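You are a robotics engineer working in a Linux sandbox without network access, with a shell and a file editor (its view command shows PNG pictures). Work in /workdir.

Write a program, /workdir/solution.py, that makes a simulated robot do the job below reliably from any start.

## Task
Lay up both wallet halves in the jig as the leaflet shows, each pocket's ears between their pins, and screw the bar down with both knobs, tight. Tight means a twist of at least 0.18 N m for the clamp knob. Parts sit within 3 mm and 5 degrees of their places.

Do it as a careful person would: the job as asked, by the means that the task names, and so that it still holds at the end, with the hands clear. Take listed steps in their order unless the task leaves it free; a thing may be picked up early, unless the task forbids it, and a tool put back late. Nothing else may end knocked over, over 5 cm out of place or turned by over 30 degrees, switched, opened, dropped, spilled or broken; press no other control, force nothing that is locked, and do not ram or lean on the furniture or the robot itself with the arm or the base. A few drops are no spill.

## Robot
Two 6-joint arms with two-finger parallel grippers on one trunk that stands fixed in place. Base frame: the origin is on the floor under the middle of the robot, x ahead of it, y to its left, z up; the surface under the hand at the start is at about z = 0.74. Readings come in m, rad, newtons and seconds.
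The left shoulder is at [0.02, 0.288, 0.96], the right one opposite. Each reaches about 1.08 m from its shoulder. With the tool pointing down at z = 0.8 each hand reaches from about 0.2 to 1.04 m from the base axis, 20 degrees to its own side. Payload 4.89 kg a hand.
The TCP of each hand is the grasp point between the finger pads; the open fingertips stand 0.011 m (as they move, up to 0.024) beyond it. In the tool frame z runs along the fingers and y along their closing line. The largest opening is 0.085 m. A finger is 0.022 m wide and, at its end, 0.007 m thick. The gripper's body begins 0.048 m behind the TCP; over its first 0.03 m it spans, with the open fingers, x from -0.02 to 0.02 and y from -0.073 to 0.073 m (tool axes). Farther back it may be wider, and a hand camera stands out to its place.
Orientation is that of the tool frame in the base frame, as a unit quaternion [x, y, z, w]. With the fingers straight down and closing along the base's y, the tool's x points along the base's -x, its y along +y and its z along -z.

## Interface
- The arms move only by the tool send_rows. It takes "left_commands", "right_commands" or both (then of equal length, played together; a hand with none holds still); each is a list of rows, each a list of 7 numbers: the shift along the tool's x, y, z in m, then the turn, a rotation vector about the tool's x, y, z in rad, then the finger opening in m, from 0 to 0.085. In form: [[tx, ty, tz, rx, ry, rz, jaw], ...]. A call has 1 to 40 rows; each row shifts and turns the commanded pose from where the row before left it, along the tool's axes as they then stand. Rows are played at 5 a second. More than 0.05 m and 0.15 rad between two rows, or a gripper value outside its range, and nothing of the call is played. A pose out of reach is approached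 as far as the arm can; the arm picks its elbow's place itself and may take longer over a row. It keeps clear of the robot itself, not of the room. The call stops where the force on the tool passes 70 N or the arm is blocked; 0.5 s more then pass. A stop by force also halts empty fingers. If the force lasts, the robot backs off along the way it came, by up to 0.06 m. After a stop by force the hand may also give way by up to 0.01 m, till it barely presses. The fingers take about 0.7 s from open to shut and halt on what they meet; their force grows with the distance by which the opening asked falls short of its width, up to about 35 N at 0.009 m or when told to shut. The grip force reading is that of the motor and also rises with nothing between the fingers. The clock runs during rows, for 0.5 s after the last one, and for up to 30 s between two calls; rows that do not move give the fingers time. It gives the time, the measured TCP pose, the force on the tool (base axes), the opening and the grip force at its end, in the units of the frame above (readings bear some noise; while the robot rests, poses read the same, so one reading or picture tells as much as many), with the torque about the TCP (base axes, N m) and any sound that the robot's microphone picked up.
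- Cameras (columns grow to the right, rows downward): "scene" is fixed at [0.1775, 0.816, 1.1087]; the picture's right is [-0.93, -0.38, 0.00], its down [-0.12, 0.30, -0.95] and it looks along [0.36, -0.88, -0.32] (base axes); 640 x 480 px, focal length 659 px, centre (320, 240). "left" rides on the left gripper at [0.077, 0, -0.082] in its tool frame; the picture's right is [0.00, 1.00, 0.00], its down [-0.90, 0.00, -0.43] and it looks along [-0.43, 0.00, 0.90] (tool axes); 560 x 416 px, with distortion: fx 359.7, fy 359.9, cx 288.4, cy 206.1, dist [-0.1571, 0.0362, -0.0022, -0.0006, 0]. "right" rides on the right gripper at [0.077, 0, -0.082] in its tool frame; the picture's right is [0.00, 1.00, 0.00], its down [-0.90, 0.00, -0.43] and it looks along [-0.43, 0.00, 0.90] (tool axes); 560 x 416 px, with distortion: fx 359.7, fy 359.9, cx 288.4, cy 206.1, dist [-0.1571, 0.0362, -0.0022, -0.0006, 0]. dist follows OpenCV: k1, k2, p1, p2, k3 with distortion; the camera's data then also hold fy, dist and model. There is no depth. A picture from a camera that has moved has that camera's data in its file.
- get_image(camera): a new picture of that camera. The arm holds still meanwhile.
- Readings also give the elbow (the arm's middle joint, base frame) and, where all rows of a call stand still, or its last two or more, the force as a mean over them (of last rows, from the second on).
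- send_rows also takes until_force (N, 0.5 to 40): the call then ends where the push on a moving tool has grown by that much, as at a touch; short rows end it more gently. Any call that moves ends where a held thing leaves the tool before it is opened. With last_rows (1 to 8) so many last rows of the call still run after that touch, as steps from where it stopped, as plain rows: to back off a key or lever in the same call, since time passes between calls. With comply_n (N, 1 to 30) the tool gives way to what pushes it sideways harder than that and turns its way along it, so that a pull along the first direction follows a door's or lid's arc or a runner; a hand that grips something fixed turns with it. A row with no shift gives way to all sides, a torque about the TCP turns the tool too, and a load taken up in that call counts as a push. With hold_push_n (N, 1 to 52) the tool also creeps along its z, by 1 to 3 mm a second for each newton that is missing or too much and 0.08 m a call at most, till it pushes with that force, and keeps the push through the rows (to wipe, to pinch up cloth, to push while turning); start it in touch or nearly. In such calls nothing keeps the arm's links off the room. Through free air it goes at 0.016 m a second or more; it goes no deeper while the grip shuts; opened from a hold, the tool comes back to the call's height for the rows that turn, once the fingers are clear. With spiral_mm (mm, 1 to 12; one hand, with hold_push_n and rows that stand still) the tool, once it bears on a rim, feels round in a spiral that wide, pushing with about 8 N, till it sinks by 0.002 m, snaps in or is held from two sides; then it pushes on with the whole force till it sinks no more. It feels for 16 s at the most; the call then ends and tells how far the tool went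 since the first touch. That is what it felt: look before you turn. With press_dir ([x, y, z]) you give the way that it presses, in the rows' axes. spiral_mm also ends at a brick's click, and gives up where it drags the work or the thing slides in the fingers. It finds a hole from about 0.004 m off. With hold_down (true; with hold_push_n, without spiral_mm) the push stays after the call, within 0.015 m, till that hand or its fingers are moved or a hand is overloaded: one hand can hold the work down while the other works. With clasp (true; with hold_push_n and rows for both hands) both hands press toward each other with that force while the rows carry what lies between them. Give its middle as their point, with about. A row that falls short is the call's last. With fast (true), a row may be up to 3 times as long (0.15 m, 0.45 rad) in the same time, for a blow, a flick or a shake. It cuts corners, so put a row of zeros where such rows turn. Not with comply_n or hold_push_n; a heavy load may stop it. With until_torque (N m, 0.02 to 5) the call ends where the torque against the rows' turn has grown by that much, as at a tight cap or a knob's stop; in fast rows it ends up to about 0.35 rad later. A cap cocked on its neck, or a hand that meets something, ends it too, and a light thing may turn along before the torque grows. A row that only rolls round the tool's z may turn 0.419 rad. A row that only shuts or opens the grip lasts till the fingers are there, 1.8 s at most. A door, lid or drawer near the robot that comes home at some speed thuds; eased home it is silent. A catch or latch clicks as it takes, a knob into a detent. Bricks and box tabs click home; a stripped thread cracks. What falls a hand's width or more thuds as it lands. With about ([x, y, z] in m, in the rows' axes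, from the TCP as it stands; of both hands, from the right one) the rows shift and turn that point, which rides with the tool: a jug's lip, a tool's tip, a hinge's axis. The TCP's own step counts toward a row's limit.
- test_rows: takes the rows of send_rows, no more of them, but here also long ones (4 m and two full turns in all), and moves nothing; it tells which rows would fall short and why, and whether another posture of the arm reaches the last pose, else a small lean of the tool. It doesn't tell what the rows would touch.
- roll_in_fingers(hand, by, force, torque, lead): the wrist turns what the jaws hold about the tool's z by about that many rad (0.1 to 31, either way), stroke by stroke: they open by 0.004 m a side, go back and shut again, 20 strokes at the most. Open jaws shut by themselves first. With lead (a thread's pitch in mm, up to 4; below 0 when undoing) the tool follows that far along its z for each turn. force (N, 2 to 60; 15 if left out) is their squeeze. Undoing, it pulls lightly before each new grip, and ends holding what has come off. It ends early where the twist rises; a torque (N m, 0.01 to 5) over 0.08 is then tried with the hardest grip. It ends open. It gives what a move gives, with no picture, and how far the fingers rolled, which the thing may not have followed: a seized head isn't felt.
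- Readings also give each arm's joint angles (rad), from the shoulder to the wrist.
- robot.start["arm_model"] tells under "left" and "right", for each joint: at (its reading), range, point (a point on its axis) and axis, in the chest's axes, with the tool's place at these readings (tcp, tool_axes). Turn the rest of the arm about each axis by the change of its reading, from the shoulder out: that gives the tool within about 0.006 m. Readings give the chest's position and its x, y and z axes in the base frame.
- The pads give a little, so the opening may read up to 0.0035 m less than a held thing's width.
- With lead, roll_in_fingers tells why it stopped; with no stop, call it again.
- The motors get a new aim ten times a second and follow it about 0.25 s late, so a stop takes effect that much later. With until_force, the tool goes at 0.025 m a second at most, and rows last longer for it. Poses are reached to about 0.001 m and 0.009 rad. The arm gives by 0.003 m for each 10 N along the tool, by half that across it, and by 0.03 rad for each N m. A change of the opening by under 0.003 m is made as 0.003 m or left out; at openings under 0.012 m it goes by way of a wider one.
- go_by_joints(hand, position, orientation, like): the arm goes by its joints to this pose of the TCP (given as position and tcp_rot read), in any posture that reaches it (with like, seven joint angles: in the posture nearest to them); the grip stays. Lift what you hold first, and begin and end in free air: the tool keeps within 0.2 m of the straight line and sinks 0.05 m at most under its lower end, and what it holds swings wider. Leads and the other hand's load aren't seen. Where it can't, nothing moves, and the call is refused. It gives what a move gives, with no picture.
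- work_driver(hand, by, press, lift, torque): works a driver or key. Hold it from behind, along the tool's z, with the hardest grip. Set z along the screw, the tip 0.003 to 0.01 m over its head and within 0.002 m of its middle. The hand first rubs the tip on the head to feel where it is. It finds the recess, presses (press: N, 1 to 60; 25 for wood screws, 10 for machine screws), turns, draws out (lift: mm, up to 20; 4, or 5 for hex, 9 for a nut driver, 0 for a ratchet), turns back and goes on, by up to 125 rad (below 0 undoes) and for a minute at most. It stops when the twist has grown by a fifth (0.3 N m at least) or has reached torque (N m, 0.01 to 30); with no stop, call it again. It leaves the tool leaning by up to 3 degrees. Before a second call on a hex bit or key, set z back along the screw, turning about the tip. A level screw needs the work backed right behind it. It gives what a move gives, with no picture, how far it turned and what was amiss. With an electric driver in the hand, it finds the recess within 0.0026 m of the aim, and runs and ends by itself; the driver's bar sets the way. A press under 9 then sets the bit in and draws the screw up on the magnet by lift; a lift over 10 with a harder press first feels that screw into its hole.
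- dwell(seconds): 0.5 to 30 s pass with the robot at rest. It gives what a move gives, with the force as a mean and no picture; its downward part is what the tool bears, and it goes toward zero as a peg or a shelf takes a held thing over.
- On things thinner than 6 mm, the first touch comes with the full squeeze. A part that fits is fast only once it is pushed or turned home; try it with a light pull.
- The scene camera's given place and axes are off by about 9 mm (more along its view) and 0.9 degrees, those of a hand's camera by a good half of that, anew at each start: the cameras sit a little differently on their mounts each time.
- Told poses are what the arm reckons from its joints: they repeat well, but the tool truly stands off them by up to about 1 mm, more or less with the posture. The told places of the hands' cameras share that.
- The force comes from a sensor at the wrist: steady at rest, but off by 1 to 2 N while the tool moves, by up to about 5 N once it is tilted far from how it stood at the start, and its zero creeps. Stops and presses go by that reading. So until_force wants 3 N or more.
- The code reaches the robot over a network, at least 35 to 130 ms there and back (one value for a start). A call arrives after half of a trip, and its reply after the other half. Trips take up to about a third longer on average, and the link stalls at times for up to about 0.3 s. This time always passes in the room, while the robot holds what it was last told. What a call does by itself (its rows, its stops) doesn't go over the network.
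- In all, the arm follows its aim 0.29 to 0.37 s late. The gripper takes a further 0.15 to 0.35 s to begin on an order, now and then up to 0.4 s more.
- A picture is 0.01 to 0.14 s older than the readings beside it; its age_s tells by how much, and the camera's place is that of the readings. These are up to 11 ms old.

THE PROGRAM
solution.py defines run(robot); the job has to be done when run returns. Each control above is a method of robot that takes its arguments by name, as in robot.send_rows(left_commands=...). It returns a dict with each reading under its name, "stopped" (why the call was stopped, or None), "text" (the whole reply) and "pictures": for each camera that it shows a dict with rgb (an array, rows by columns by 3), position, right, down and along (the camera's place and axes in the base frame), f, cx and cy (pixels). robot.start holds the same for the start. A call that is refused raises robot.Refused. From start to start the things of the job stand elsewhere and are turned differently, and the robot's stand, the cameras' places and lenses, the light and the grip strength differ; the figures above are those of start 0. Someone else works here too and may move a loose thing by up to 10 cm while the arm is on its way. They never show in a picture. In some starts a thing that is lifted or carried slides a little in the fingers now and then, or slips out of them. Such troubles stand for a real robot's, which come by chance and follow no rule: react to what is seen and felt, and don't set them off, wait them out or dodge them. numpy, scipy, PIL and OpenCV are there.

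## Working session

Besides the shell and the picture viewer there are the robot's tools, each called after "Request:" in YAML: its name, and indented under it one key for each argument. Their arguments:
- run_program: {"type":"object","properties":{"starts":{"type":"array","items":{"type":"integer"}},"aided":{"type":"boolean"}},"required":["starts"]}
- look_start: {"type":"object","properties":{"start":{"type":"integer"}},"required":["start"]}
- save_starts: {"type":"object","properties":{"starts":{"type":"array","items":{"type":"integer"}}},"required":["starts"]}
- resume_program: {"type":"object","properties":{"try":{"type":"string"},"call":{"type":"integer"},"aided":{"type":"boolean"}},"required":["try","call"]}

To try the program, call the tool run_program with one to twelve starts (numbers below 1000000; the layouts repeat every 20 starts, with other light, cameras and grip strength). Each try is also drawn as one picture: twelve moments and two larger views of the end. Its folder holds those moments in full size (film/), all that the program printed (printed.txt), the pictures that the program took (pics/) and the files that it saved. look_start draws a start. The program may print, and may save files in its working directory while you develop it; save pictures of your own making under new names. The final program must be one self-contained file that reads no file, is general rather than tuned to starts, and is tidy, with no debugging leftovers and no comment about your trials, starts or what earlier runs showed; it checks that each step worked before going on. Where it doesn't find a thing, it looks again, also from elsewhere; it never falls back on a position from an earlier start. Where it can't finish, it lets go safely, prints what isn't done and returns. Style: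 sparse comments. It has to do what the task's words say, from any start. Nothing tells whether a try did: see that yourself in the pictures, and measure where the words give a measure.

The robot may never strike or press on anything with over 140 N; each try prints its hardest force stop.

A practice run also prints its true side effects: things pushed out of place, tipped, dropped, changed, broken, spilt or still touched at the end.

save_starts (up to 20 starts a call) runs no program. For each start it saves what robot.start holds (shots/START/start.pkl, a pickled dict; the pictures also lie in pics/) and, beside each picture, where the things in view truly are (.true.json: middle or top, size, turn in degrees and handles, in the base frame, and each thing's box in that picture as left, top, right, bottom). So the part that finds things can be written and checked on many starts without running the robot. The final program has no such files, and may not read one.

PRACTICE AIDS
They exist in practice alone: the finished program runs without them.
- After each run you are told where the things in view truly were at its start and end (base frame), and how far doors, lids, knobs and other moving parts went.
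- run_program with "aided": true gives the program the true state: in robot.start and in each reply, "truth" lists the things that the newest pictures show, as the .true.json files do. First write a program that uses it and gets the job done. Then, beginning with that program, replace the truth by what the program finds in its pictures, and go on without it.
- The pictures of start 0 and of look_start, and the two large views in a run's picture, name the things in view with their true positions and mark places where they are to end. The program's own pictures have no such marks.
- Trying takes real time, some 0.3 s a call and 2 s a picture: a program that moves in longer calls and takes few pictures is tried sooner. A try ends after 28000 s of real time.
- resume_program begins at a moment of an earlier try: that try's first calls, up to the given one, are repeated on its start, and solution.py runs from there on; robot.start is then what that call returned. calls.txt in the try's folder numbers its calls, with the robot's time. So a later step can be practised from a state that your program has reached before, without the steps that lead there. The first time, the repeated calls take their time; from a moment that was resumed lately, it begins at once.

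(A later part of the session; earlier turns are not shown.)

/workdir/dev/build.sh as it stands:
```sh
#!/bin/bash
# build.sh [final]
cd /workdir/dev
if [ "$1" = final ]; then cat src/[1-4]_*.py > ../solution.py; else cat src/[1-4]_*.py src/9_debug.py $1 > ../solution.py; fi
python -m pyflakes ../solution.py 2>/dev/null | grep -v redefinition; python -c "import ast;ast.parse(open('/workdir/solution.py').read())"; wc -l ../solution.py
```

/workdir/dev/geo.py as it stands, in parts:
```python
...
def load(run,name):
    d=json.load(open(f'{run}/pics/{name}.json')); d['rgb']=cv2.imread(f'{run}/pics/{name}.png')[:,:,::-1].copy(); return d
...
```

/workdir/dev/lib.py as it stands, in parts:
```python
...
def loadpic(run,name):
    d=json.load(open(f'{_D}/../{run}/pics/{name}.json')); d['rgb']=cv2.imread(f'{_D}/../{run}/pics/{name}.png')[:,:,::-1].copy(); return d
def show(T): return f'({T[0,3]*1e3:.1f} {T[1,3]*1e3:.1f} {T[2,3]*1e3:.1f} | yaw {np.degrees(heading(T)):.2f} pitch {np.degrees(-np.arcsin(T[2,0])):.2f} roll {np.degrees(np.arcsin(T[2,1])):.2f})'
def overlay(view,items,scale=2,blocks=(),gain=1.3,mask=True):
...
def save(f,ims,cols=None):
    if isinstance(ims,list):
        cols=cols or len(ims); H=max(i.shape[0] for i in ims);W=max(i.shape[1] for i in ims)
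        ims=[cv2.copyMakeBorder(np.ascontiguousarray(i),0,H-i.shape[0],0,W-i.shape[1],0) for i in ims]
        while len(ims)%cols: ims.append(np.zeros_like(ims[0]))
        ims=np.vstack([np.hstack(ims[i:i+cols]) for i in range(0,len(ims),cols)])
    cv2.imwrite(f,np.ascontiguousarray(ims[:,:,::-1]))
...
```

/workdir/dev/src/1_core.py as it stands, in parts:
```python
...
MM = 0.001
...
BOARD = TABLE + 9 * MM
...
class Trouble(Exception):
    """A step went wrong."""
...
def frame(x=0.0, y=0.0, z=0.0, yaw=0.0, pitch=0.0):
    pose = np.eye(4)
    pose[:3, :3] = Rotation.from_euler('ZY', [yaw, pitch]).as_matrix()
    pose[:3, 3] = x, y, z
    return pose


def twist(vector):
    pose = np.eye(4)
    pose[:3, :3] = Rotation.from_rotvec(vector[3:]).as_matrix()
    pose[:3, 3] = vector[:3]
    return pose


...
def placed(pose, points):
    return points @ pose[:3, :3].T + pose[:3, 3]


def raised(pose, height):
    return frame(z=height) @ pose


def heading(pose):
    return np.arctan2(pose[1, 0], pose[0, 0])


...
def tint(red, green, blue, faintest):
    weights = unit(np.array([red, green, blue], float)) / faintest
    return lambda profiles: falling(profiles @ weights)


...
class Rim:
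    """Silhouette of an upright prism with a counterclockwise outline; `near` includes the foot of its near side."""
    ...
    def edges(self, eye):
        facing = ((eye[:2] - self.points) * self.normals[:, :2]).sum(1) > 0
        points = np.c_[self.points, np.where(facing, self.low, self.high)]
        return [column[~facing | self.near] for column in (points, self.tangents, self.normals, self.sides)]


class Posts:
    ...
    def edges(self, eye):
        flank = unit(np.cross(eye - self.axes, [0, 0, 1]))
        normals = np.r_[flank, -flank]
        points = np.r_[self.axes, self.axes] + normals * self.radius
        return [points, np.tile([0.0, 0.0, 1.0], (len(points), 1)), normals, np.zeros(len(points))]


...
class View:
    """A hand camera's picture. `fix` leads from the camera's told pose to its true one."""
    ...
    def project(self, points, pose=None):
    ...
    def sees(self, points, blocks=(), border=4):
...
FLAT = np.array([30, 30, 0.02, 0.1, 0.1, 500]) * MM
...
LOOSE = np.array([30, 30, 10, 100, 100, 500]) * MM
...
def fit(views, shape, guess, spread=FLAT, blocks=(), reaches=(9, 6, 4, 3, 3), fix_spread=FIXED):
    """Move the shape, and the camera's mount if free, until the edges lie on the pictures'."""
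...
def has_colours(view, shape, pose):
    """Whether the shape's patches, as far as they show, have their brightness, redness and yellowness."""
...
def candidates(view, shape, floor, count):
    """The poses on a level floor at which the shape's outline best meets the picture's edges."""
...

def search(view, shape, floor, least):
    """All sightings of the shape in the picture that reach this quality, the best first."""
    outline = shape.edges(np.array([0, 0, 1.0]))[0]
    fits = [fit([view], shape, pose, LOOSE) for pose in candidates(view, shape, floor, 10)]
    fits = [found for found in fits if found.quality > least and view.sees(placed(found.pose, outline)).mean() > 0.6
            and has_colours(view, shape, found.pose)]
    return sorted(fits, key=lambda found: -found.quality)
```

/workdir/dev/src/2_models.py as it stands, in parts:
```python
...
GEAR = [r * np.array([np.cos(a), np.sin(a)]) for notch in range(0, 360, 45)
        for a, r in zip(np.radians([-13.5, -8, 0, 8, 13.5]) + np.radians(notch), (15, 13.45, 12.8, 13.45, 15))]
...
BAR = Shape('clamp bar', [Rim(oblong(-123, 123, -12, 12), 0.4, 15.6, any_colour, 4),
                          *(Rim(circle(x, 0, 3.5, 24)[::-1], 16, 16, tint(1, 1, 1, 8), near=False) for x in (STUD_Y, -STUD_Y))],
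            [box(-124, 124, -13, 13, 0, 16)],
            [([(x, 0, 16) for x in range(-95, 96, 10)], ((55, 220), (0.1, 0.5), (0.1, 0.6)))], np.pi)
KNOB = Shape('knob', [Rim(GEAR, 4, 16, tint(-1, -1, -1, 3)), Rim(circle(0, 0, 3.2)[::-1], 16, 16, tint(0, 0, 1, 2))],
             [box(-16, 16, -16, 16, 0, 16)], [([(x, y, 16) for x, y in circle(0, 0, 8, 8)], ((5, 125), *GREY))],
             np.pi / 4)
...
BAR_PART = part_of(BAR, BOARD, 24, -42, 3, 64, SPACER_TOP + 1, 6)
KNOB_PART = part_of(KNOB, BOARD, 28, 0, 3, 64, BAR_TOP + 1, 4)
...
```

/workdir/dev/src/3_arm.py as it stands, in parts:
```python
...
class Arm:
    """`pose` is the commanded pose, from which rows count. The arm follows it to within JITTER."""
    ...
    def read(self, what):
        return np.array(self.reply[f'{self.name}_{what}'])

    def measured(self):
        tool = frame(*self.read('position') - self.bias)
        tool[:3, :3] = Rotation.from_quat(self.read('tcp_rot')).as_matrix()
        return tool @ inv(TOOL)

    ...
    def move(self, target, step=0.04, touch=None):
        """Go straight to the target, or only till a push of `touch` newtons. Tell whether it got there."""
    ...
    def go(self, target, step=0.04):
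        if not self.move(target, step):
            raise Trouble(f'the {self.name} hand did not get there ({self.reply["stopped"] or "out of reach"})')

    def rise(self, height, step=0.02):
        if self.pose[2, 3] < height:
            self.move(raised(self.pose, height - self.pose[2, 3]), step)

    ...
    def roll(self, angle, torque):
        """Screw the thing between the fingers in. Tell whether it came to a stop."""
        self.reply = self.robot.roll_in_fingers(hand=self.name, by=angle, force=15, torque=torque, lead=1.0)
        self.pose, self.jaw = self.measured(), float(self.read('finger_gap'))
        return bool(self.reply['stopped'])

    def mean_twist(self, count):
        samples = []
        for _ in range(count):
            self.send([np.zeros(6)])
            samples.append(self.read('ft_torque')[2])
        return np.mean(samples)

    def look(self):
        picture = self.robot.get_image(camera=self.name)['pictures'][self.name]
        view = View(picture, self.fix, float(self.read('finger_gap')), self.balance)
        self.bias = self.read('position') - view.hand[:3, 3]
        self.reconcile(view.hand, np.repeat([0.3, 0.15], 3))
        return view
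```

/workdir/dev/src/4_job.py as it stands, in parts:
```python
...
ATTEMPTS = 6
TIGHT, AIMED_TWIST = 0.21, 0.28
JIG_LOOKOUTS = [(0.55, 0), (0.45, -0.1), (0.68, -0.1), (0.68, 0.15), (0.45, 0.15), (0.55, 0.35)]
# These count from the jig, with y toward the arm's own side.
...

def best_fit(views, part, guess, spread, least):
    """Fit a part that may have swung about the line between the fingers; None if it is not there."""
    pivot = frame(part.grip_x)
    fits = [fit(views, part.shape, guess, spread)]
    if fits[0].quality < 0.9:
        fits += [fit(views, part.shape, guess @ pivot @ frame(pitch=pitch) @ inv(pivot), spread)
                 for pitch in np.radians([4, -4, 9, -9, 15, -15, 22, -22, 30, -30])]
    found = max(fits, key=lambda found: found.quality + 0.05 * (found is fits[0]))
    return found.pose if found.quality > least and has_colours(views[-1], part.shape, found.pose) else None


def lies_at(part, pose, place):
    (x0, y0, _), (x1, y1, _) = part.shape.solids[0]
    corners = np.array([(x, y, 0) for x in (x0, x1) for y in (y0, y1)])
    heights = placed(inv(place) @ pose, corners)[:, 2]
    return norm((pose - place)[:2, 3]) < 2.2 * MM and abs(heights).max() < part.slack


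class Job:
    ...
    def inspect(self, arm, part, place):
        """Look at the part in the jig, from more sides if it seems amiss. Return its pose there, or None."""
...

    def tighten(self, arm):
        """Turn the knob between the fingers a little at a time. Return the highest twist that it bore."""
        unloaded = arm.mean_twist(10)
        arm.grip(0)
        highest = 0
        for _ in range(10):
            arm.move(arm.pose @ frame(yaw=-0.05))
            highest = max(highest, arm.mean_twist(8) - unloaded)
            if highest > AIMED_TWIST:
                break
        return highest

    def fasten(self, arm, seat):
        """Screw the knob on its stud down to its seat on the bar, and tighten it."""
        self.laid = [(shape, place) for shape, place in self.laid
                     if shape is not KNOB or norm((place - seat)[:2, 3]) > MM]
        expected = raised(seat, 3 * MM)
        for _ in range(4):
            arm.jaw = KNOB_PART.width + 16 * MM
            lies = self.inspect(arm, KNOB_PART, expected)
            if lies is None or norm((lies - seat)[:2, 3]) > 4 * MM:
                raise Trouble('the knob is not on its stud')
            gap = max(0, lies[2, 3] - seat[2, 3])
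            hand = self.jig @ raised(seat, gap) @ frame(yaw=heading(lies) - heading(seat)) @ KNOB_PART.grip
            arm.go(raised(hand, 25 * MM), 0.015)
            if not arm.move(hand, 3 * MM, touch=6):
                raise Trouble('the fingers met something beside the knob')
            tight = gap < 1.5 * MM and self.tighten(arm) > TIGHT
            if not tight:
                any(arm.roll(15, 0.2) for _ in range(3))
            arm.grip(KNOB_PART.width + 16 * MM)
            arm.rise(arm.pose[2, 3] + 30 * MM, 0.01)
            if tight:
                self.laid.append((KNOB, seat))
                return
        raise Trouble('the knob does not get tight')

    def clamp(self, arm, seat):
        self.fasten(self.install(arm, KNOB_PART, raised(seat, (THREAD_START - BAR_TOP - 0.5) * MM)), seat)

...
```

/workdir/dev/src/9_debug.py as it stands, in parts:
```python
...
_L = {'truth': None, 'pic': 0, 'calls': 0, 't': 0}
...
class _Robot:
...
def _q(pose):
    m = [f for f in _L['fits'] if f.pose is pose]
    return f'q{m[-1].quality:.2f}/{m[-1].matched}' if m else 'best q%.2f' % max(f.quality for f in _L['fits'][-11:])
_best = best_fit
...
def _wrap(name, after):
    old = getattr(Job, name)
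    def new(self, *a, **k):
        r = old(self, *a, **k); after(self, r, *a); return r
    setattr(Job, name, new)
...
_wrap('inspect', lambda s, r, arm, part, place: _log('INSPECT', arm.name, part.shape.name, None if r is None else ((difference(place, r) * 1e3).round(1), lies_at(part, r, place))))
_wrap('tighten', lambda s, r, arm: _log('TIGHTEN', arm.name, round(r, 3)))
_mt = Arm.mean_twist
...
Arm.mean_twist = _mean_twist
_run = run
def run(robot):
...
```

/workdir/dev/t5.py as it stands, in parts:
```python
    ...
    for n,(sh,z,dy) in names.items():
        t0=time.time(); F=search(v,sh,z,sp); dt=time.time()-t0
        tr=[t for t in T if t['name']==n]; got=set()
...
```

```bash
cd /workdir && grep -n "knob\|ROBOT roll" runs/016_start32/printed.txt | head -24 | cut -c1-220; grep -c . runs/016_start32/printed.txt; grep "TROUBLE\|INSPECT" runs/016_start32/printed.txt | cut -c1-150; sed -n 403,414p runs/016_start32/calls.txt
```

```text
137:[274 477s] FIND left knob (585.3 225.2 745.1|y42.19 p-0.38 r3.33) q0.95/61   TRUE err [ 1.6 -2.2 -3.9] yaw -93.0 tilt 0
148:[292 502s] INSPECT left knob (array([ 0.5, -0.1,  0.3,  2.4,  1.3, -4.1]), np.True_)
151:[294 504s] INSPECT left knob (array([ 0.8,  0. ,  2.3,  5.8,  1.1, -2.5]), np.True_)
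152:[297 563s]   ROBOT roll_in_fingers ['fingers rolled: 14.992', 'strokes: 6'] [0.6032, 0.1309, 0.8221] [0.3, 0.3, 0.8] 0.0439
153:[298 628s]   ROBOT roll_in_fingers ['fingers rolled: 14.992', 'strokes: 6'] [0.6029, 0.1302, 0.8208] [0.5, 0.4, 0.8] 0.0439
154:[299 677s]   ROBOT roll_in_fingers ['fingers rolled: 7.871', 'strokes: 5', 'stopped: the twist at the wrist rose to the torque asked for'] [0.6028, 0.1306, 0.8202] [0.5, 0.5, 1.1] 0.0432
157:[303 682s] INSPECT left knob (array([   0.1,   -0.1,   -3. ,   -2.2,   31.8, -285.9]), np.True_)
170:[407 797s]   ROBOT roll_in_fingers ['fingers rolled: 0.0', 'strokes: 2', 'stopped: the twist at the wrist rose to the torque asked for'] [0.6023, 0.1304, 0.8178] [0.7, 0.6, 0.6] 0.0424
173:[411 804s] INSPECT left knob (array([  0.4,  -0.3,  -2.1, -16.4, -30.5, 248.5]), np.True_)
186:[515 918s]   ROBOT roll_in_fingers ['fingers rolled: 0.0', 'strokes: 2', 'stopped: the twist at the wrist rose to the torque asked for'] [0.6025, 0.1306, 0.8193] [0.2, 0.9, 0.6] 0.0439
189:[519 922s] INSPECT left knob (array([ 0.2, -0.1, -2.7,  0.2,  4.3, 43.3]), np.True_)
202:[623 1037s]   ROBOT roll_in_fingers ['fingers rolled: 0.0', 'strokes: 2', 'stopped: the twist at the wrist rose to the torque asked for'] [0.6017, 0.1308, 0.818] [0.5, 0.8, 0.4] 0.0424
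203:[625 1040s] TROUBLE the knob does not get tight
204:Stopped: the knob does not get tight. Not done: left knob, right knob, last check of the left knob.
205
[49 103s] INSPECT left lining (array([-0.2,  0. ,  0. , -3.4,  0.4, -4. ]), np.True_)
[71 139s] INSPECT right lining (array([ 0. ,  0.3,  0.3,  0.3,  2.8, -1.5]), np.True_)
[93 176s] INSPECT left tan pocket (array([ 0. ,  0.3,  0.3, -1.5, 12.7, -2.2]), np.True_)
[115 213s] INSPECT right tan pocket (array([ 0.1, -0.4,  0. , -2.5,  9.7,  5.9]), np.True_)
[137 250s] INSPECT left natural pocket (array([-0. ,  0.3,  0.5, -4.3, 15.5,  2.7]), np.True_)
[159 284s] INSPECT right natural pocket (array([ 0.2,  0. ,  0.1, -0.1,  9.7, -2.6]), np.True_)
[181 320s] INSPECT left tan pocket (array([-0.5,  0.3,  0.3, -2.9, 18.1, -5.9]), np.True_)
[203 357s] INSPECT right tan pocket (array([-0.1,  0.3, -0.1,  4.5, 11.8, -6.3]), np.True_)
[225 393s] INSPECT left red pocket (array([ 0. , -0.1,  0.3, -0.8, -4.6,  0.2]), np.True_)
[247 429s] INSPECT right red pocket (array([ 0.1,  0.3,  0.1,  3.9, -6.5,  0.9]), np.True_)
[270 470s] INSPECT right clamp bar (array([ 0.5,  0.1,  1.8,  0.5, -3. , -2.4]), np.True_)
[292 502s] INSPECT left knob (array([ 0.5, -0.1,  0.3,  2.4,  1.3, -4.1]), np.True_)
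[294 504s] INSPECT left knob (array([ 0.8,  0. ,  2.3,  5.8,  1.1, -2.5]), np.True_)
[303 682s] INSPECT left knob (array([   0.1,   -0.1,   -3. ,   -2.2,   31.8, -285.9]), np.True_)
[411 804s] INSPECT left knob (array([  0.4,  -0.3,  -2.1, -16.4, -30.5, 248.5]), np.True_)
[519 922s] INSPECT left knob (array([ 0.2, -0.1, -2.7,  0.2,  4.3, 43.3]), np.True_)
[625 1040s] TROUBLE the knob does not get tight
403 781.9 s send_rows
404 782.8 s send_rows
405 783.7 s send_rows
406 784.6 s send_rows
407 796.8 s roll_in_fingers
408 798.3 s send_rows
409 800.2 s send_rows
410 803.7 s send_rows
411 803.8 s get_image
412 806.0 s send_rows
413 808.7 s send_rows
414 809.6 s send_rows
```

```bash
cd /workdir && sed -n 149,171p runs/016_start32/printed.txt | cut -c1-200; cd dev; cat > x3.py <<'E'

def run(robot):
    np.set_printoptions(suppress=True, linewidth=200, precision=3)
    robot = _Robot(robot)
    arm = Arm(robot, 'left'); arm.jaw = 0.044
    def state(tag):
        r = robot.get_image(camera='left')
        k = [t for t in r['truth'] if t['name'] == 'clamp knob']; k = min(k, key=lambda t: abs(t['centre'][1] - .13)); j = [t for t in r['truth'] if t['name'] == 'wallet jig']
        print(tag, 'knob', k['centre'], k['yaw'], 'jig', j and (j[0]['centre'], j[0]['yaw']), 'hand', np.degrees(heading(arm.measured())).round(1), arm.read('ft_torque'), flush=True)
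    state('start')
    for torque, force in [(0.2, 15), (0.25, 15), (0.3, 15), (0.3, 60), (0.35, 60), (0.4, 60), (0.4, 60), (0.5, 60), (0.6, 60), (0.8, 60)]:
        arm.reply = robot.roll_in_fingers(hand='left', by=1.0, force=force, torque=torque, lead=1.0)
        state(f'{torque} {force}')
E
./build.sh x3.py
```

```text
[294 504s]   fit inspect (603.6 129.3 796.7|y-0.14 p0.01 r0.31) q0.82/53 inhand (1.1 0.6 -79.5|y0.03 p-0.22 r0.28)   TRUE err [ 0.6 -0.7 -0.3] yaw -90.0 tilt 0
[294 504s]   jig (624.9 19.3 740.5|y0.00 p-0.05 r-0.02) q0.88/187
[294 504s] INSPECT left knob (array([ 0.8,  0. ,  2.3,  5.8,  1.1, -2.5]), np.True_)
[297 563s]   ROBOT roll_in_fingers ['fingers rolled: 14.992', 'strokes: 6'] [0.6032, 0.1309, 0.8221] [0.3, 0.3, 0.8] 0.0439
[298 628s]   ROBOT roll_in_fingers ['fingers rolled: 14.992', 'strokes: 6'] [0.6029, 0.1302, 0.8208] [0.5, 0.4, 0.8] 0.0439
[299 677s]   ROBOT roll_in_fingers ['fingers rolled: 7.871', 'strokes: 5', 'stopped: the twist at the wrist rose to the torque asked for'] [0.6028, 0.1306, 0.8202] [0.5, 0.5, 1.1] 0.0432
[303 682s]   fit inspect (602.7 129.6 791.1|y-16.26 p1.78 r-0.43) q0.72/47 inhand (-0.3 0.2 -84.8|y-16.03 p1.60 r-0.23)   TRUE err [ 0.9 -0.4  0.1] yaw -107.0 tilt 0
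[303 682s]   jig (624.8 19.7 740.2|y0.13 p0.02 r-0.04) q0.87/185
[303 682s] INSPECT left knob (array([   0.1,   -0.1,   -3. ,   -2.2,   31.8, -285.9]), np.True_)
[315 696s]   twist -0.01 yaw -16.4 [0.3 0.6 1. ] 0.0432 0.0
[325 707s]   twist 0.013 yaw -19.0 [ 2.2 -3.9  1. ] 0.0289 29.4
[334 715s]   twist -0.003 yaw -21.9 [0.4 2.9 0.4] 0.0289 28.4
[343 724s]   twist 0.03 yaw -24.8 [-0.1  0.6  0.9] 0.0289 28.5
[352 732s]   twist 0.01 yaw -27.5 [0.6 1.8 0.8] 0.0289 29.1
[361 741s]   twist -0.005 yaw -30.7 [0.7 1.7 0.4] 0.0289 28.6
[370 750s]   twist -0.046 yaw -33.5 [0.3 1.5 0.5] 0.0283 28.6
[379 759s]   twist -0.056 yaw -36.4 [1.  2.4 0.9] 0.0281 28.4
[388 768s]   twist -0.019 yaw -39.2 [1.2 1.9 0.4] 0.0281 29.0
[397 776s]   twist 0.066 yaw -41.8 [1.5 1.2 0.3] 0.0281 29.3
[406 785s]   twist 0.05 yaw -44.7 [-1.1  0.1  1.3] 0.0281 29.1
[406 785s] TIGHTEN left 0.076
[407 797s]   ROBOT roll_in_fingers ['fingers rolled: 0.0', 'strokes: 2', 'stopped: the twist at the wrist rose to the torque asked for'] [0.6023, 0.1304, 0.8178] [0.7, 0.6, 0.6] 0.0424
[411 804s]   fit inspect (602.5 129.5 791.9|y14.49 p-1.58 r-1.19) q0.75/49 inhand (0.1 0.2 -83.7|y14.14 p-1.53 r-1.03)   TRUE err [ 0.2 -1.4  0.9] yaw -120.0 tilt 0
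969 ../solution.py
```

Request:
resume_program:
  try: "016_start32"
  call: 299
  aided: true

```text
start 32: the program ran to its end; ended at 815 s after 21 calls; force stops 0; side effects: none; picture: runs/017_start32/film.png
truly, at the start (base frame, m): wallet jig middle [0.625, 0.02, 0.77], turned -90.0 degrees; black lining middle [0.614, 0.43, 0.759], turned -93.0 degrees; tan skived pocket middle [0.475, 0.335, 0.759], turned -93.0 degrees; natural skived pocket middle [0.47, 0.233, 0.759], turned -93.0 degrees; tan skived pocket middle [0.48, 0.437, 0.759], turned -93.0 degrees; red tooled pocket middle [0.589, 0.329, 0.759], turned -93.0 degrees; black lining middle [0.621, -0.39, 0.759], turned -91.0 degrees; tan skived pocket middle [0.487, -0.388, 0.759], turned -91.0 degrees; natural skived pocket middle [0.489, -0.184, 0.759], turned -91.0 degrees; tan skived pocket middle [0.488, -0.286, 0.759], turned -91.0 degrees; red tooled pocket middle [0.602, -0.287, 0.759], turned -91.0 degrees; clamp bar middle [0.728, -0.289, 0.757], turned -91.0 degrees; clamp knob middle [0.584, 0.227, 0.757], turned -93.0 degrees; clamp knob middle [0.603, -0.185, 0.757], turned -91.0 degrees; parts board middle [0.577, 0.33, 0.749], turned -93.0 degrees; parts board middle [0.59, -0.287, 0.749], turned -91.0 degrees
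truly, at the end (base frame, m): wallet jig middle [0.624, 0.021, 0.77], turned -90.0 degrees; black lining middle [0.626, 0.077, 0.768], turned -90.0 degrees; tan skived pocket middle [0.607, 0.077, 0.773], turned -90.0 degrees; natural skived pocket middle [0.622, 0.077, 0.771], turned -90.0 degrees; tan skived pocket middle [0.636, 0.077, 0.769], turned -90.0 degrees; red tooled pocket middle [0.598, 0.077, 0.774], turned -90.0 degrees; black lining middle [0.627, -0.035, 0.768], turned -90.0 degrees; tan skived pocket middle [0.607, -0.036, 0.773], turned -90.0 degrees; natural skived pocket middle [0.621, -0.036, 0.771], turned -90.0 degrees; tan skived pocket middle [0.635, -0.036, 0.769], turned -89.0 degrees; red tooled pocket middle [0.597, -0.036, 0.774], turned -90.0 degrees; clamp bar middle [0.602, 0.021, 0.783], turned -90.0 degrees; clamp knob middle [0.602, 0.131, 0.799], turned -132.0 degrees; clamp knob middle [0.603, -0.185, 0.757], turned -91.0 degrees; parts board middle [0.577, 0.33, 0.749], turned -93.0 degrees; wallet leaflet middle [0.872, 0.057, 0.873], turned -90.0 degrees
99] -108.0 jig ([0.625, 0.021, 0.77], -90.0) hand -32.2 [-0.09  0.01 -0.01]
[4 702s]   ROBOT roll_in_fingers ['fingers rolled: 0.0', 'strokes: 2', 'stopped: the twist at the wrist rose to the torque asked for'] [0.6024, 0.1307, 0.8204] [0.9, 0.6, 0.8] 0.0424
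0.25 15 knob [0.602, 0.131, 0.799] -112.0 jig ([0.625, 0.021, 0.77], -90.0) hand -36.1 [-0.1   0.12 -0.01]
[6 716s]   ROBOT roll_in_fingers ['fingers rolled: 0.0', 'strokes: 2', 'stopped: the twist at the wrist rose to the torque asked for'] [0.6024, 0.1306, 0.8204] [0.6, 0.6, 0.7] 0.0424
0.3 15 knob [0.602, 0.131, 0.799] -117.0 jig ([0.625, 0.021, 0.77], -90.0) hand -42.2 [-0.1   0.09 -0.01]
[8 730s]   ROBOT roll_in_fingers ['fingers rolled: 0.0', 'strokes: 2', 'stopped: the twist at the wrist rose to the torque asked for'] [0.6025, 0.1305, 0.8203] [0.5, 0.6, 0.9] 0.0424
0.3 60 knob [0.602, 0.131, 0.799] -120.0 jig ([0.625, 0.021, 0.77], -90.0) hand -45.0 [-0.09  0.07 -0.02]
[10 744s]   ROBOT roll_in_fingers ['fingers rolled: 0.0', 'strokes: 2', 'stopped: the twist at the wrist rose to the torque asked for'] [0.6026, 0.1304, 0.8202] [0.2, 0.6, 0.7] 0.0424
0.35 60 knob [0.602, 0.131, 0.799] -125.0 jig ([0.625, 0.021, 0.77], -90.0) hand -48.8 [-0.11  0.03 -0.02]
[12 758s]   ROBOT roll_in_fingers ['fingers rolled: 0.0', 'strokes: 2', 'stopped: the twist at the wrist rose to the torque asked for'] [0.6026, 0.1302, 0.8202] [0.6, 0.5, 0.6] 0.0424
0.4 60 knob [0.602, 0.131, 0.799] -128.0 jig ([0.625, 0.021, 0.77], -90.0) hand -53.9 [-0.08  0.07 -0.01]
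[14 774s]   ROBOT roll_in_fingers ['fingers rolled: 0.576', 'strokes: 2', 'stopped: the twist at the wrist rose to the torque asked for'] [0.6022, 0.1301, 0.8202] [0.7, 0.5, 0.6] 0.0424
0.4 60 knob [0.602, 0.131, 0.799] -130.0 jig ([0.625, 0.021, 0.77], -90.0) hand -88.9 [-0.08  0.11 -0.01]
[16 783s]   ROBOT roll_in_fingers ['fingers rolled: 0.995', 'strokes: 1'] [0.6021, 0.1306, 0.82] [0.8, 0.4, 0.3] 0.0432
0.5 60 knob [0.602, 0.131, 0.799] -131.0 jig ([0.625, 0.021, 0.77], -90.0) hand -145.8 [-0.06  0.1  -0.01]
[18 799s]   ROBOT roll_in_fingers ['fingers rolled: 0.995', 'strokes: 1'] [0.6023, 0.1309, 0.82] [0.6, 0.9, 0.5] 0.0429
0.6 60 knob [0.602, 0.131, 0.799] -131.0 jig ([0.624, 0.021, 0.77], -90.0) hand -158.1 [-0.14  0.07 -0.02]
[20 814s]   ROBOT roll_in_fingers ['fingers rolled: 0.995', 'strokes: 1'] [0.6026, 0.1311, 0.8202] [0.7, 0.4, 0.5] 0.0439
0.8 60 knob [0.602, 0.131, 0.799] -132.0 jig ([0.624, 0.021, 0.77], -90.0) hand -160.5 [-0.08  0.08  0.  ]
```

```bash
cd /workdir/dev && grep calibrated ../runs/016_start32/printed.txt; cat >> lib.py <<'E'
import re
def calib(run,arm):
    l=[x for x in open(f'{_D}/../{run}/printed.txt') if 'calibrated True '+arm in x][-1]
    g=re.findall(r'\[([-\d\. e]+)\]',l); return twist(np.array(g[0].split(),float)*MM),np.array(g[1].split(),float)
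def picof(run,call):
    """picture name taken by the given call number"""
    calls=[l.split() for l in open(f'{_D}/../{run}/calls.txt')]; k=[int(c[0]) for c in calls if c[-1]=='get_image'].index(call)
    fs=sorted((os.path.basename(f)[:-4] for f in glob.glob(f'{_D}/../{run}/pics/*.png') if not os.path.basename(f).startswith('000')),key=lambda n:int(n.split('_')[0]))
    return fs[k]
def viewof(run,call,gap):
    run='runs/'+run; n=picof(run,call); f,b=calib(run,n.split('_')[1]); return View(loadpic(run,n),f,gap,b)
def P(x,y,z,yaw=0,p=0,r=0): return frame(x*MM,y*MM,z*MM,np.radians(yaw),np.radians(p))@twist(np.r_[0,0,0,np.radians(r),0,0])
def crop(v,im,pose,S,h=300):
    c=v.project(pose[:3,3]); cx,cy=int((559-c[0])*S),int((415-c[1])*S); return im[max(0,cy-h):cy+h,max(0,cx-h):cx+h]
E
sed -n 138,147p ../runs/016_start32/printed.txt | cut -c1-170
cat > t6.py <<'E'
from lib import *
ims=[]
for c in (KNOB.features[0].contrast,black):
  KNOB.features[0].contrast=c
  for call,gap,g in [(285,.028,P(603,129.5,804)),(294,.044,P(603.6,129.3,796.7)),(303,.044,P(602.7,129.6,791.1,-16)),(519,.044,P(602.2,129.9,791.2,2.6))]:
    v=viewof('016_start32',call,gap); f=fit([v],KNOB,g,LOOSE); print(call,show(f.pose),round(f.quality,2))
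    if c is black: ims.append(crop(v,overlay(v,[(KNOB,f.pose)],4,gain=1.6),raised(f.pose,.008),4,260))
save('m.png',ims,2)
E
python t6.py
```

```text
[13 31s] calibrated True left [ 0.2 -0.2 -3.1 -4.6 -0.7 -2.8] (625.2 19.3 740.0|y-0.06 p0.00 r0.00) q0.96 [0.94 0.98 1.09]   TRUE err [ 0.2 -0.7  0. ] yaw -90.0 tilt 0
[27 67s] calibrated True right [-4.   1.   8.5 -4.7  1.1  7.5] (623.5 20.1 740.0|y-0.12 p0.00 r0.00) q0.96 [0.93 0.98 1.1 ]   TRUE err [-1.5  0.1 -0. ] yaw -90.0 tilt 0
[276 481s]   fit look_closely (584.5 226.4 748.8|y-2.72 p0.28 r0.23) q0.90/58 inhand (0.5 -0.5 -68.1|y0.08 p-1.83 r-2.21)   TRUE err [ 0.6 -0.6 -0.2] yaw -93.0 tilt 0
[279 485s]   fit look_closely (584.4 226.6 748.7|y-2.84 p-0.17 r0.10) q0.83/54 inhand (-0.6 -0.0 -26.4|y-0.14 p-0.00 r-0.00)   TRUE err [ 0.4 -0.5 -0.3] yaw -93.0 tilt 0
[283 492s]   fit align (601.4 130.3 839.7|y-0.71 p-0.25 r0.02) q0.71/43 inhand (-0.6 0.0 -26.2|y-0.52 p0.11 r0.03)   TRUE err [ 0.4 -0.7 -0.3] yaw -90.0 tilt 1
[283 492s]   jig (625.1 19.6 740.3|y0.04 p-0.03 r-0.01) q0.77/128
[285 494s]   fit align (602.6 129.5 803.9|y-0.65 p-0.25 r0.25) q0.82/48 inhand (-0.5 0.1 -26.3|y-0.45 p0.11 r0.24)   TRUE err [ 0.6 -1.5 -0.1] yaw -90.0 tilt 1
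[285 494s]   jig (624.9 19.1 740.3|y-0.08 p0.05 r-0.06) q0.88/126
[288 497s]   fit insert (603.5 129.4 797.3|y-0.45 p-0.26 r-0.14) q0.81/48 inhand (-0.4 0.1 -26.4|y-0.28 p-0.31 r0.21)   TRUE err [ 0.5 -0.6  0.3] yaw -90.0 tilt 0
[288 497s]   inserted [0.6033 0.1306 0.8239] [-0.5  1.4  3.2] 0.0289
[292 502s]   fit inspect (603.6 129.2 796.7|y-0.22 p0.13 r0.07) q0.80/52 inhand (0.9 0.6 -81.5|y-0.05 p-0.07 r0.06)   TRUE err [ 0.6 -0.8 -0.3] yaw -90.0 tilt 0
[292 502s]   jig (625.0 19.3 740.0|y0.01 p0.06 r-0.07) q0.85/185
285 (602.6 129.5 804.0 | yaw -0.35 pitch -0.15 roll 0.52) 0.76
294 (603.5 129.2 796.8 | yaw -0.16 pitch -0.02 roll 0.13) 0.8
303 (603.0 129.5 791.5 | yaw -16.65 pitch -0.22 roll -0.28) 0.72
519 (602.2 129.9 791.2 | yaw 2.66 pitch 0.27 roll -0.04) 0.7
285 (602.6 129.6 804.0 | yaw 0.05 pitch -0.12 roll 0.90) 0.91
294 (603.4 129.2 797.2 | yaw -0.54 pitch -0.27 roll -0.07) 0.92
303 (602.9 129.4 791.7 | yaw -16.70 pitch -0.53 roll -0.35) 0.82
519 (602.3 129.6 791.4 | yaw 1.98 pitch -0.24 roll -1.00) 0.87
```

View /workdir/dev/m.png

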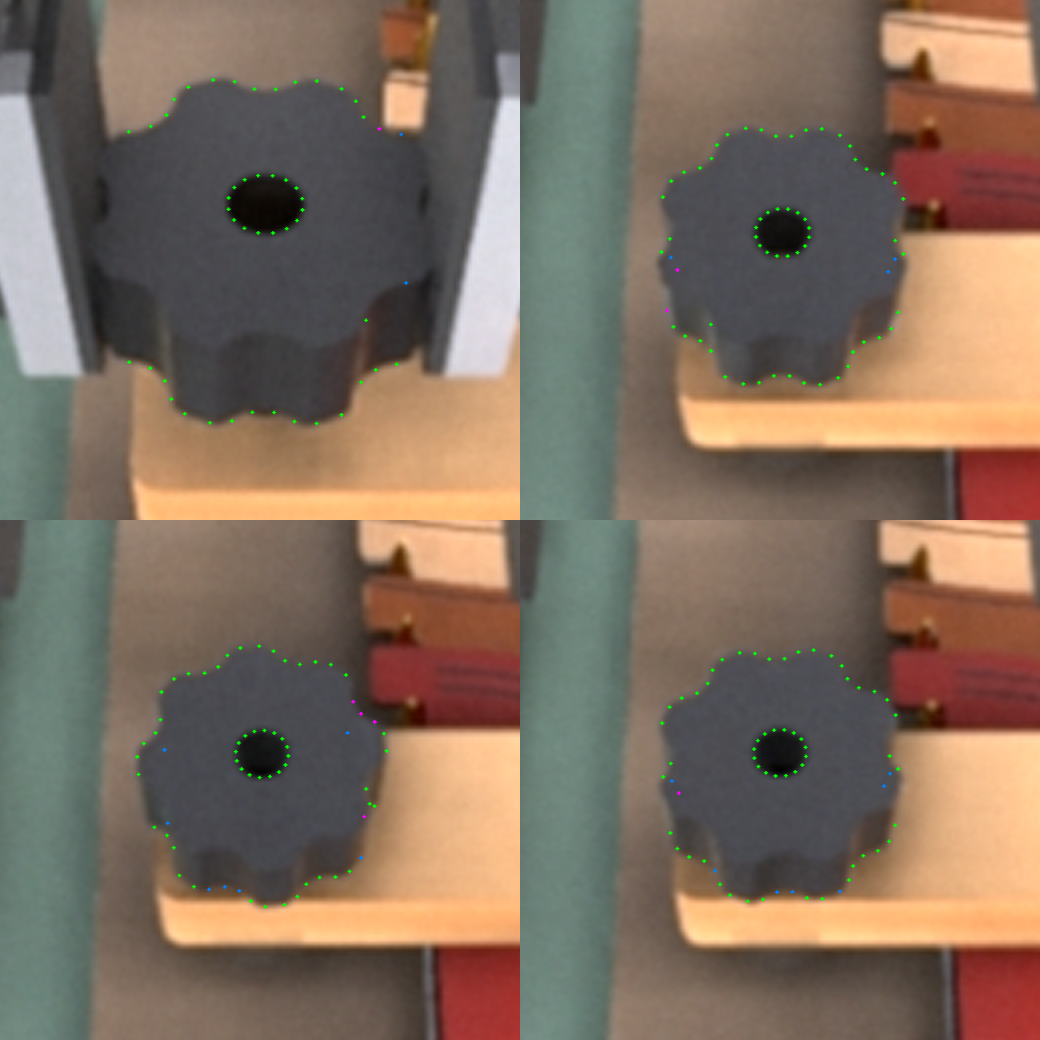

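```bash
cd /workdir/dev && python - <<'E'
p='src/1_core.py'; s=open(p).read()
a=s.index("def search(")
s=s[:a]+'''def search(view, shape, floor, least):
    """All sightings of the shape in the picture that reach this quality, the best first."""
    outline = shape.edges(np.array([0, 0, 1.0]))[0]
    sightings = []
    for pose in candidates(view, shape, floor, 10):
        flat = fit([view], shape, pose, FLAT)
        loose = fit([view], shape, flat.pose, LOOSE)
        found = loose if loose.quality > flat.quality + 0.05 else flat
        if (found.quality > least and view.sees(placed(found.pose, outline)).mean() > 0.6
                and has_colours(view, shape, found.pose)):
            sightings.append(found)
    return sorted(sightings, key=lambda found: -found.quality)
'''
open(p,'w').write(s)
p='src/2_models.py'; s=open(p).read()
s=s.replace("Rim(GEAR, 4, 16, tint(-1, -1, -1, 3))","Rim(GEAR, 4, 16, black)")
open(p,'w').write(s)
p='src/3_arm.py'; s=open(p).read()
a=s.index("    def mean_twist"); b=s.index("    def look(")
s=s[:a]+s[b:]
s=s.replace('''Tell whether it came to a stop."""''','''Tell whether the twist reached `torque`."""''').replace("return bool(self.reply['stopped'])","return 'rose to the torque' in (self.reply['stopped'] or '')")
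open(p,'w').write(s)
p='src/4_job.py'; s=open(p).read()
s=s.replace("TIGHT, AIMED_TWIST = 0.21, 0.28\n","TWISTS = 0.25, 0.3, 0.35\n")
a=s.index("def best_fit("); b=s.index("def lies_at(")
s=s[:a]+'''def best_fit(views, part, guess, spread, least):
    """Fit a part that may have shifted, or swung about the line between the fingers; None if it is not there."""
    fits = [fit(views, part.shape, guess, spread)]
    if fits[0].quality < 0.9:
        pivot = frame(part.grip_x)
        turns = [frame(pitch=pitch) for pitch in np.radians([4, -4, 9, -9, 15, -15, 22, -22, 30, -30])]
        turns += [frame(yaw=yaw) for yaw in np.radians([11, -11, 22]) if part is KNOB_PART]
        fits += [fit(views, part.shape, guess @ pivot @ turn @ inv(pivot), spread) for turn in turns]
        fits.append(fit(views, part.shape, guess, spread, reaches=(24, 16, 10, 6, 4, 3, 3)))
    found = max(fits, key=lambda found: found.quality + 0.05 * (found is fits[0]))
    return found.pose if found.quality > least and has_colours(views[-1], part.shape, found.pose) else None


'''+s[b:]
a=s.index("    def tighten("); b=s.index("    def clamp(")
s=s[:a]+'''    def fasten(self, arm, seat):
        """Screw the knob on its stud down to its seat on the bar, and tighten it."""
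        tight = False
        for _ in range(4):
            arm.jaw = KNOB_PART.width + 16 * MM
            lies = self.inspect(arm, KNOB_PART, raised(seat, 3 * MM))
            if lies is None or norm((lies - seat)[:2, 3]) > 4 * MM:
                raise Trouble('the knob is not on its stud')
            gap = max(0, lies[2, 3] - seat[2, 3])
            if tight and gap < 2.5 * MM:
                return
            hand = self.jig @ raised(seat, gap) @ KNOB_PART.grip
            arm.go(raised(hand, 25 * MM), 0.015)
            if not arm.move(hand, 3 * MM, touch=6):
                raise Trouble('the fingers met something beside the knob')
            tight = any(arm.roll(15, TWISTS[0]) for _ in range(4))
            for torque in TWISTS[1:]:
                arm.roll(0.6, torque)
            arm.rise(arm.pose[2, 3] + 30 * MM, 0.01)
        raise Trouble('the knob does not get tight')

'''+s[b:]
open(p,'w').write(s)
p='src/9_debug.py'; s=open(p).read()
a=s.index("_wrap('tighten'"); b=s.index("_run = run")
s=s[:a]+s[b:]
s=s.replace("for f in _L['fits'][-11:])","for f in _L['fits'][-12:])")
open(p,'w').write(s)
E
./build.sh; cat > t6.py <<'E'
from lib import *
import time
for call in (257,264):
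    v=viewof('016_start47',call,.083); t=time.time()
    print([(show(f.pose),round(f.quality,2)) for f in search(v,BAR,BOARD,.6)],time.time()-t)
v=viewof('016_start47',259,.04); p=best_fit([v],BAR_PART,P(833.6,-336.3,754.7,87.86,2.88,.91),LOOSE,.5); print(p is not None and show(p))
p=best_fit([v],BAR_PART,P(837,-336.3,749,89.8),LOOSE,.5); print(p is not None and show(p))
E
python t6.py; sed -i 's/search(v,sh,z,sp)/search(v,sh,z,.6 if sh is JIG else .78)/' t5.py; time python t5.py 0 3 5 7 9 11 14 18
```

```text
935 ../solution.py
[('(838.0 -336.8 749.0 | yaw 90.01 pitch 0.00 roll -0.00)', np.float64(1.0)), ('(838.0 -326.3 749.0 | yaw 89.92 pitch 0.00 roll -0.00)', np.float64(0.67))] 0.8999490737915039
[('(837.7 -337.0 749.0 | yaw 89.98 pitch -0.00 roll 0.00)', np.float64(0.89)), ('(837.7 -337.0 749.0 | yaw 89.98 pitch -0.00 roll 0.00)', np.float64(0.89)), ('(837.6 -322.0 749.0 | yaw 90.04 pitch -0.00 roll -0.00)', np.float64(0.64))] 0.8953475952148438
(838.0 -336.8 749.9 | yaw 89.99 pitch -0.02 roll 0.65)
(838.2 -336.9 749.8 | yaw 89.99 pitch -0.04 roll -0.14)
0 right lin 1.00, FALSE-lin 0.81 e20, FALSE-lin 0.81 e20, red 1.00, cla 1.00, kno 0.87
0 left jig 0.79, lin 1.00, tan 1.00, tan 1.00, nat 0.98, red 1.00, kno 0.95
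3 right lin 1.00, red 1.00, cla 1.00, kno 0.88
3 left jig 0.71, lin 0.99, tan 1.00, tan 1.00, nat 0.98, red 1.00, kno 0.98
5 right lin 1.00, red 1.00, cla 0.94, kno 0.88
5 left 
7 right jig 0.74, lin 0.90, FALSE-lin 0.80 e33, tan 1.00, tan 0.96, nat 0.99, red 1.00, cla 0.97, kno 0.90
7 left lin 0.84, tan 1.00, tan 0.98, red 1.00, kno 0.95
9 right lin 1.00, red 1.00, MISS-cla vis1.00, kno 0.83
9 left jig 0.77, red 1.00, MISS-kno vis1.00
11 right lin 1.00, tan 1.00, tan 1.00, nat 0.98, red 1.00, cla 0.97, kno 0.90
11 left lin 1.00, red 1.00, kno 0.88
14 right lin 1.00, red 1.00, cla 1.00, kno 0.88
14 left jig 0.91, lin 0.96, red 1.00, kno 1.00
18 right lin 1.00, tan 1.00, tan 1.00, nat 0.99, red 1.00, cla 0.96, kno 0.93
18 left jig 0.75, tan 1.00, tan 0.99, nat 0.98, red 0.98, kno 0.90
real	3m44.326s
user	3m42.466s
sys	0m1.910s
```

```bash
cd /workdir/dev && cat > t6.py <<'E'
from lib import *
st=pickle.load(open(f'../shots/9/start.pkl','rb')); ims=[]
for c,n,sh,dy in (('right','clamp bar',BAR,0),('left','clamp knob',KNOB,90)):
    v=View(st['pictures'][c],np.eye(4),.085); T=json.load(open(f'../shots/9/pics/000_{c}.true.json'))['things']
    print(v.pose[:3,3])
    for t in T:
        if t['name']==n:
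            print(t['centre'],t['yaw'])
            best=None
            for p in candidates(v,sh,BOARD,10):
                f=fit([v],sh,p,FLAT); print('  ',show(p),show(f.pose),round(f.quality,2),has_colours(v,sh,f.pose))
                if best is None or f.quality>best.quality: best=f
            ims.append(overlay(v,[(sh,best.pose)],1))
save('m.png',ims)
E
python t6.py
```

```text
[ 0.4996 -0.4531  1.0841]
[0.666, -0.413, 0.757] -93.0
   (667.3 -412.5 749.0 | yaw 85.85 pitch -0.00 roll 0.00) (666.5 -415.4 749.0 | yaw 86.31 pitch -0.00 roll 0.00) 0.69 True
   (667.3 -397.5 749.0 | yaw 85.85 pitch -0.00 roll 0.00) (667.6 -398.5 749.0 | yaw 86.18 pitch -0.00 roll 0.00) 0.54 True
   (664.3 -430.5 749.0 | yaw 85.85 pitch -0.00 roll 0.00) (665.3 -432.6 749.0 | yaw 86.22 pitch -0.00 roll 0.00) 0.54 True
   (664.3 -442.5 749.0 | yaw 85.85 pitch -0.00 roll 0.00) (664.2 -448.8 749.0 | yaw 86.20 pitch -0.00 roll 0.00) 0.39 True
   (667.3 -385.5 749.0 | yaw 85.85 pitch -0.00 roll 0.00) (668.6 -382.3 749.0 | yaw 86.19 pitch 0.00 roll 0.00) 0.4 True
   (670.3 -373.5 749.0 | yaw 85.85 pitch -0.00 roll 0.00) (668.6 -382.3 749.0 | yaw 86.19 pitch 0.00 roll 0.00) 0.4 True
   (664.3 -454.5 749.0 | yaw 85.85 pitch -0.00 roll 0.00) (664.2 -448.8 749.0 | yaw 86.20 pitch -0.00 roll 0.00) 0.39 True
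   (670.3 -361.5 749.0 | yaw 85.85 pitch -0.00 roll 0.00) (670.0 -361.6 749.0 | yaw 86.20 pitch 0.00 roll 0.00) 0.27 True
   (643.3 -415.5 749.0 | yaw 85.85 pitch -0.00 roll 0.00) (642.3 -415.3 749.0 | yaw 86.26 pitch -0.00 roll -0.00) 0.25 True
   (664.3 -466.5 749.0 | yaw 85.85 pitch -0.00 roll 0.00) (662.9 -468.7 749.0 | yaw 86.23 pitch -0.00 roll 0.00) 0.29 True
[0.4838 0.0418 1.1239]
[0.547, 0.139, 0.757] -93.0
   (547.9 143.0 749.0 | yaw 0.00 pitch -0.00 roll 0.00) (548.0 142.4 749.0 | yaw -3.21 pitch -0.00 roll -0.00) 0.74 True
   (676.6 -299.0 749.0 | yaw 18.00 pitch -0.00 roll 0.00) (676.0 -299.6 749.0 | yaw 15.00 pitch 0.00 roll 0.00) 0.2 False
   (915.8 -27.3 749.0 | yaw 9.00 pitch -0.00 roll 0.00) (911.3 -25.2 749.0 | yaw -9.83 pitch -0.00 roll -0.00) 0.35 False
   (901.5 -68.9 749.0 | yaw 9.00 pitch -0.00 roll 0.00) (895.7 -66.8 749.0 | yaw 9.55 pitch -0.00 roll -0.00) 0.35 False
   (909.3 63.7 749.0 | yaw 9.00 pitch -0.00 roll 0.00) (902.9 61.0 749.0 | yaw 31.18 pitch 0.00 roll -0.00) 0.39 False
   (923.6 109.2 749.0 | yaw 36.00 pitch -0.00 roll 0.00) (917.0 109.1 749.0 | yaw 59.31 pitch -0.00 roll 0.00) 0.36 False
   (892.4 71.5 749.0 | yaw 0.00 pitch -0.00 roll 0.00) (885.3 69.8 749.0 | yaw -11.13 pitch -0.00 roll 0.00) 0.37 True
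   (737.7 -211.9 749.0 | yaw 18.00 pitch -0.00 roll 0.00) (746.9 -216.5 749.0 | yaw 17.63 pitch 0.00 roll 0.00) 0.37 False
   (679.2 -124.8 749.0 | yaw 18.00 pitch -0.00 roll 0.00) (676.4 -124.6 749.0 | yaw 1.86 pitch -0.00 roll -0.00) 0.3 True
   (668.8 -283.4 749.0 | yaw 18.00 pitch -0.00 roll 0.00) (672.6 -283.3 749.0 | yaw 17.70 pitch 0.00 roll 0.00) 0.12 False
[0.552, -0.289, 0.757] -27.0
   (547.9 143.0 749.0 | yaw 0.00 pitch -0.00 roll 0.00) (548.0 142.4 749.0 | yaw -3.21 pitch -0.00 roll -0.00) 0.74 True
   (676.6 -299.0 749.0 | yaw 18.00 pitch -0.00 roll 0.00) (676.0 -299.6 749.0 | yaw 15.00 pitch 0.00 roll 0.00) 0.2 False
   (915.8 -27.3 749.0 | yaw 9.00 pitch -0.00 roll 0.00) (911.3 -25.2 749.0 | yaw -9.83 pitch -0.00 roll -0.00) 0.35 False
   (901.5 -68.9 749.0 | yaw 9.00 pitch -0.00 roll 0.00) (895.7 -66.8 749.0 | yaw 9.55 pitch -0.00 roll -0.00) 0.35 False
   (909.3 63.7 749.0 | yaw 9.00 pitch -0.00 roll 0.00) (902.9 61.0 749.0 | yaw 31.18 pitch 0.00 roll -0.00) 0.39 False
   (923.6 109.2 749.0 | yaw 36.00 pitch -0.00 roll 0.00) (917.0 109.1 749.0 | yaw 59.31 pitch -0.00 roll 0.00) 0.36 False
   (892.4 71.5 749.0 | yaw 0.00 pitch -0.00 roll 0.00) (885.3 69.8 749.0 | yaw -11.13 pitch -0.00 roll 0.00) 0.37 True
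   (737.7 -211.9 749.0 | yaw 18.00 pitch -0.00 roll 0.00) (746.9 -216.5 749.0 | yaw 17.63 pitch 0.00 roll 0.00) 0.37 False
   (679.2 -124.8 749.0 | yaw 18.00 pitch -0.00 roll 0.00) (676.4 -124.6 749.0 | yaw 1.86 pitch -0.00 roll -0.00) 0.3 True
   (668.8 -283.4 749.0 | yaw 18.00 pitch -0.00 roll 0.00) (672.6 -283.3 749.0 | yaw 17.70 pitch 0.00 roll 0.00) 0.12 False
```

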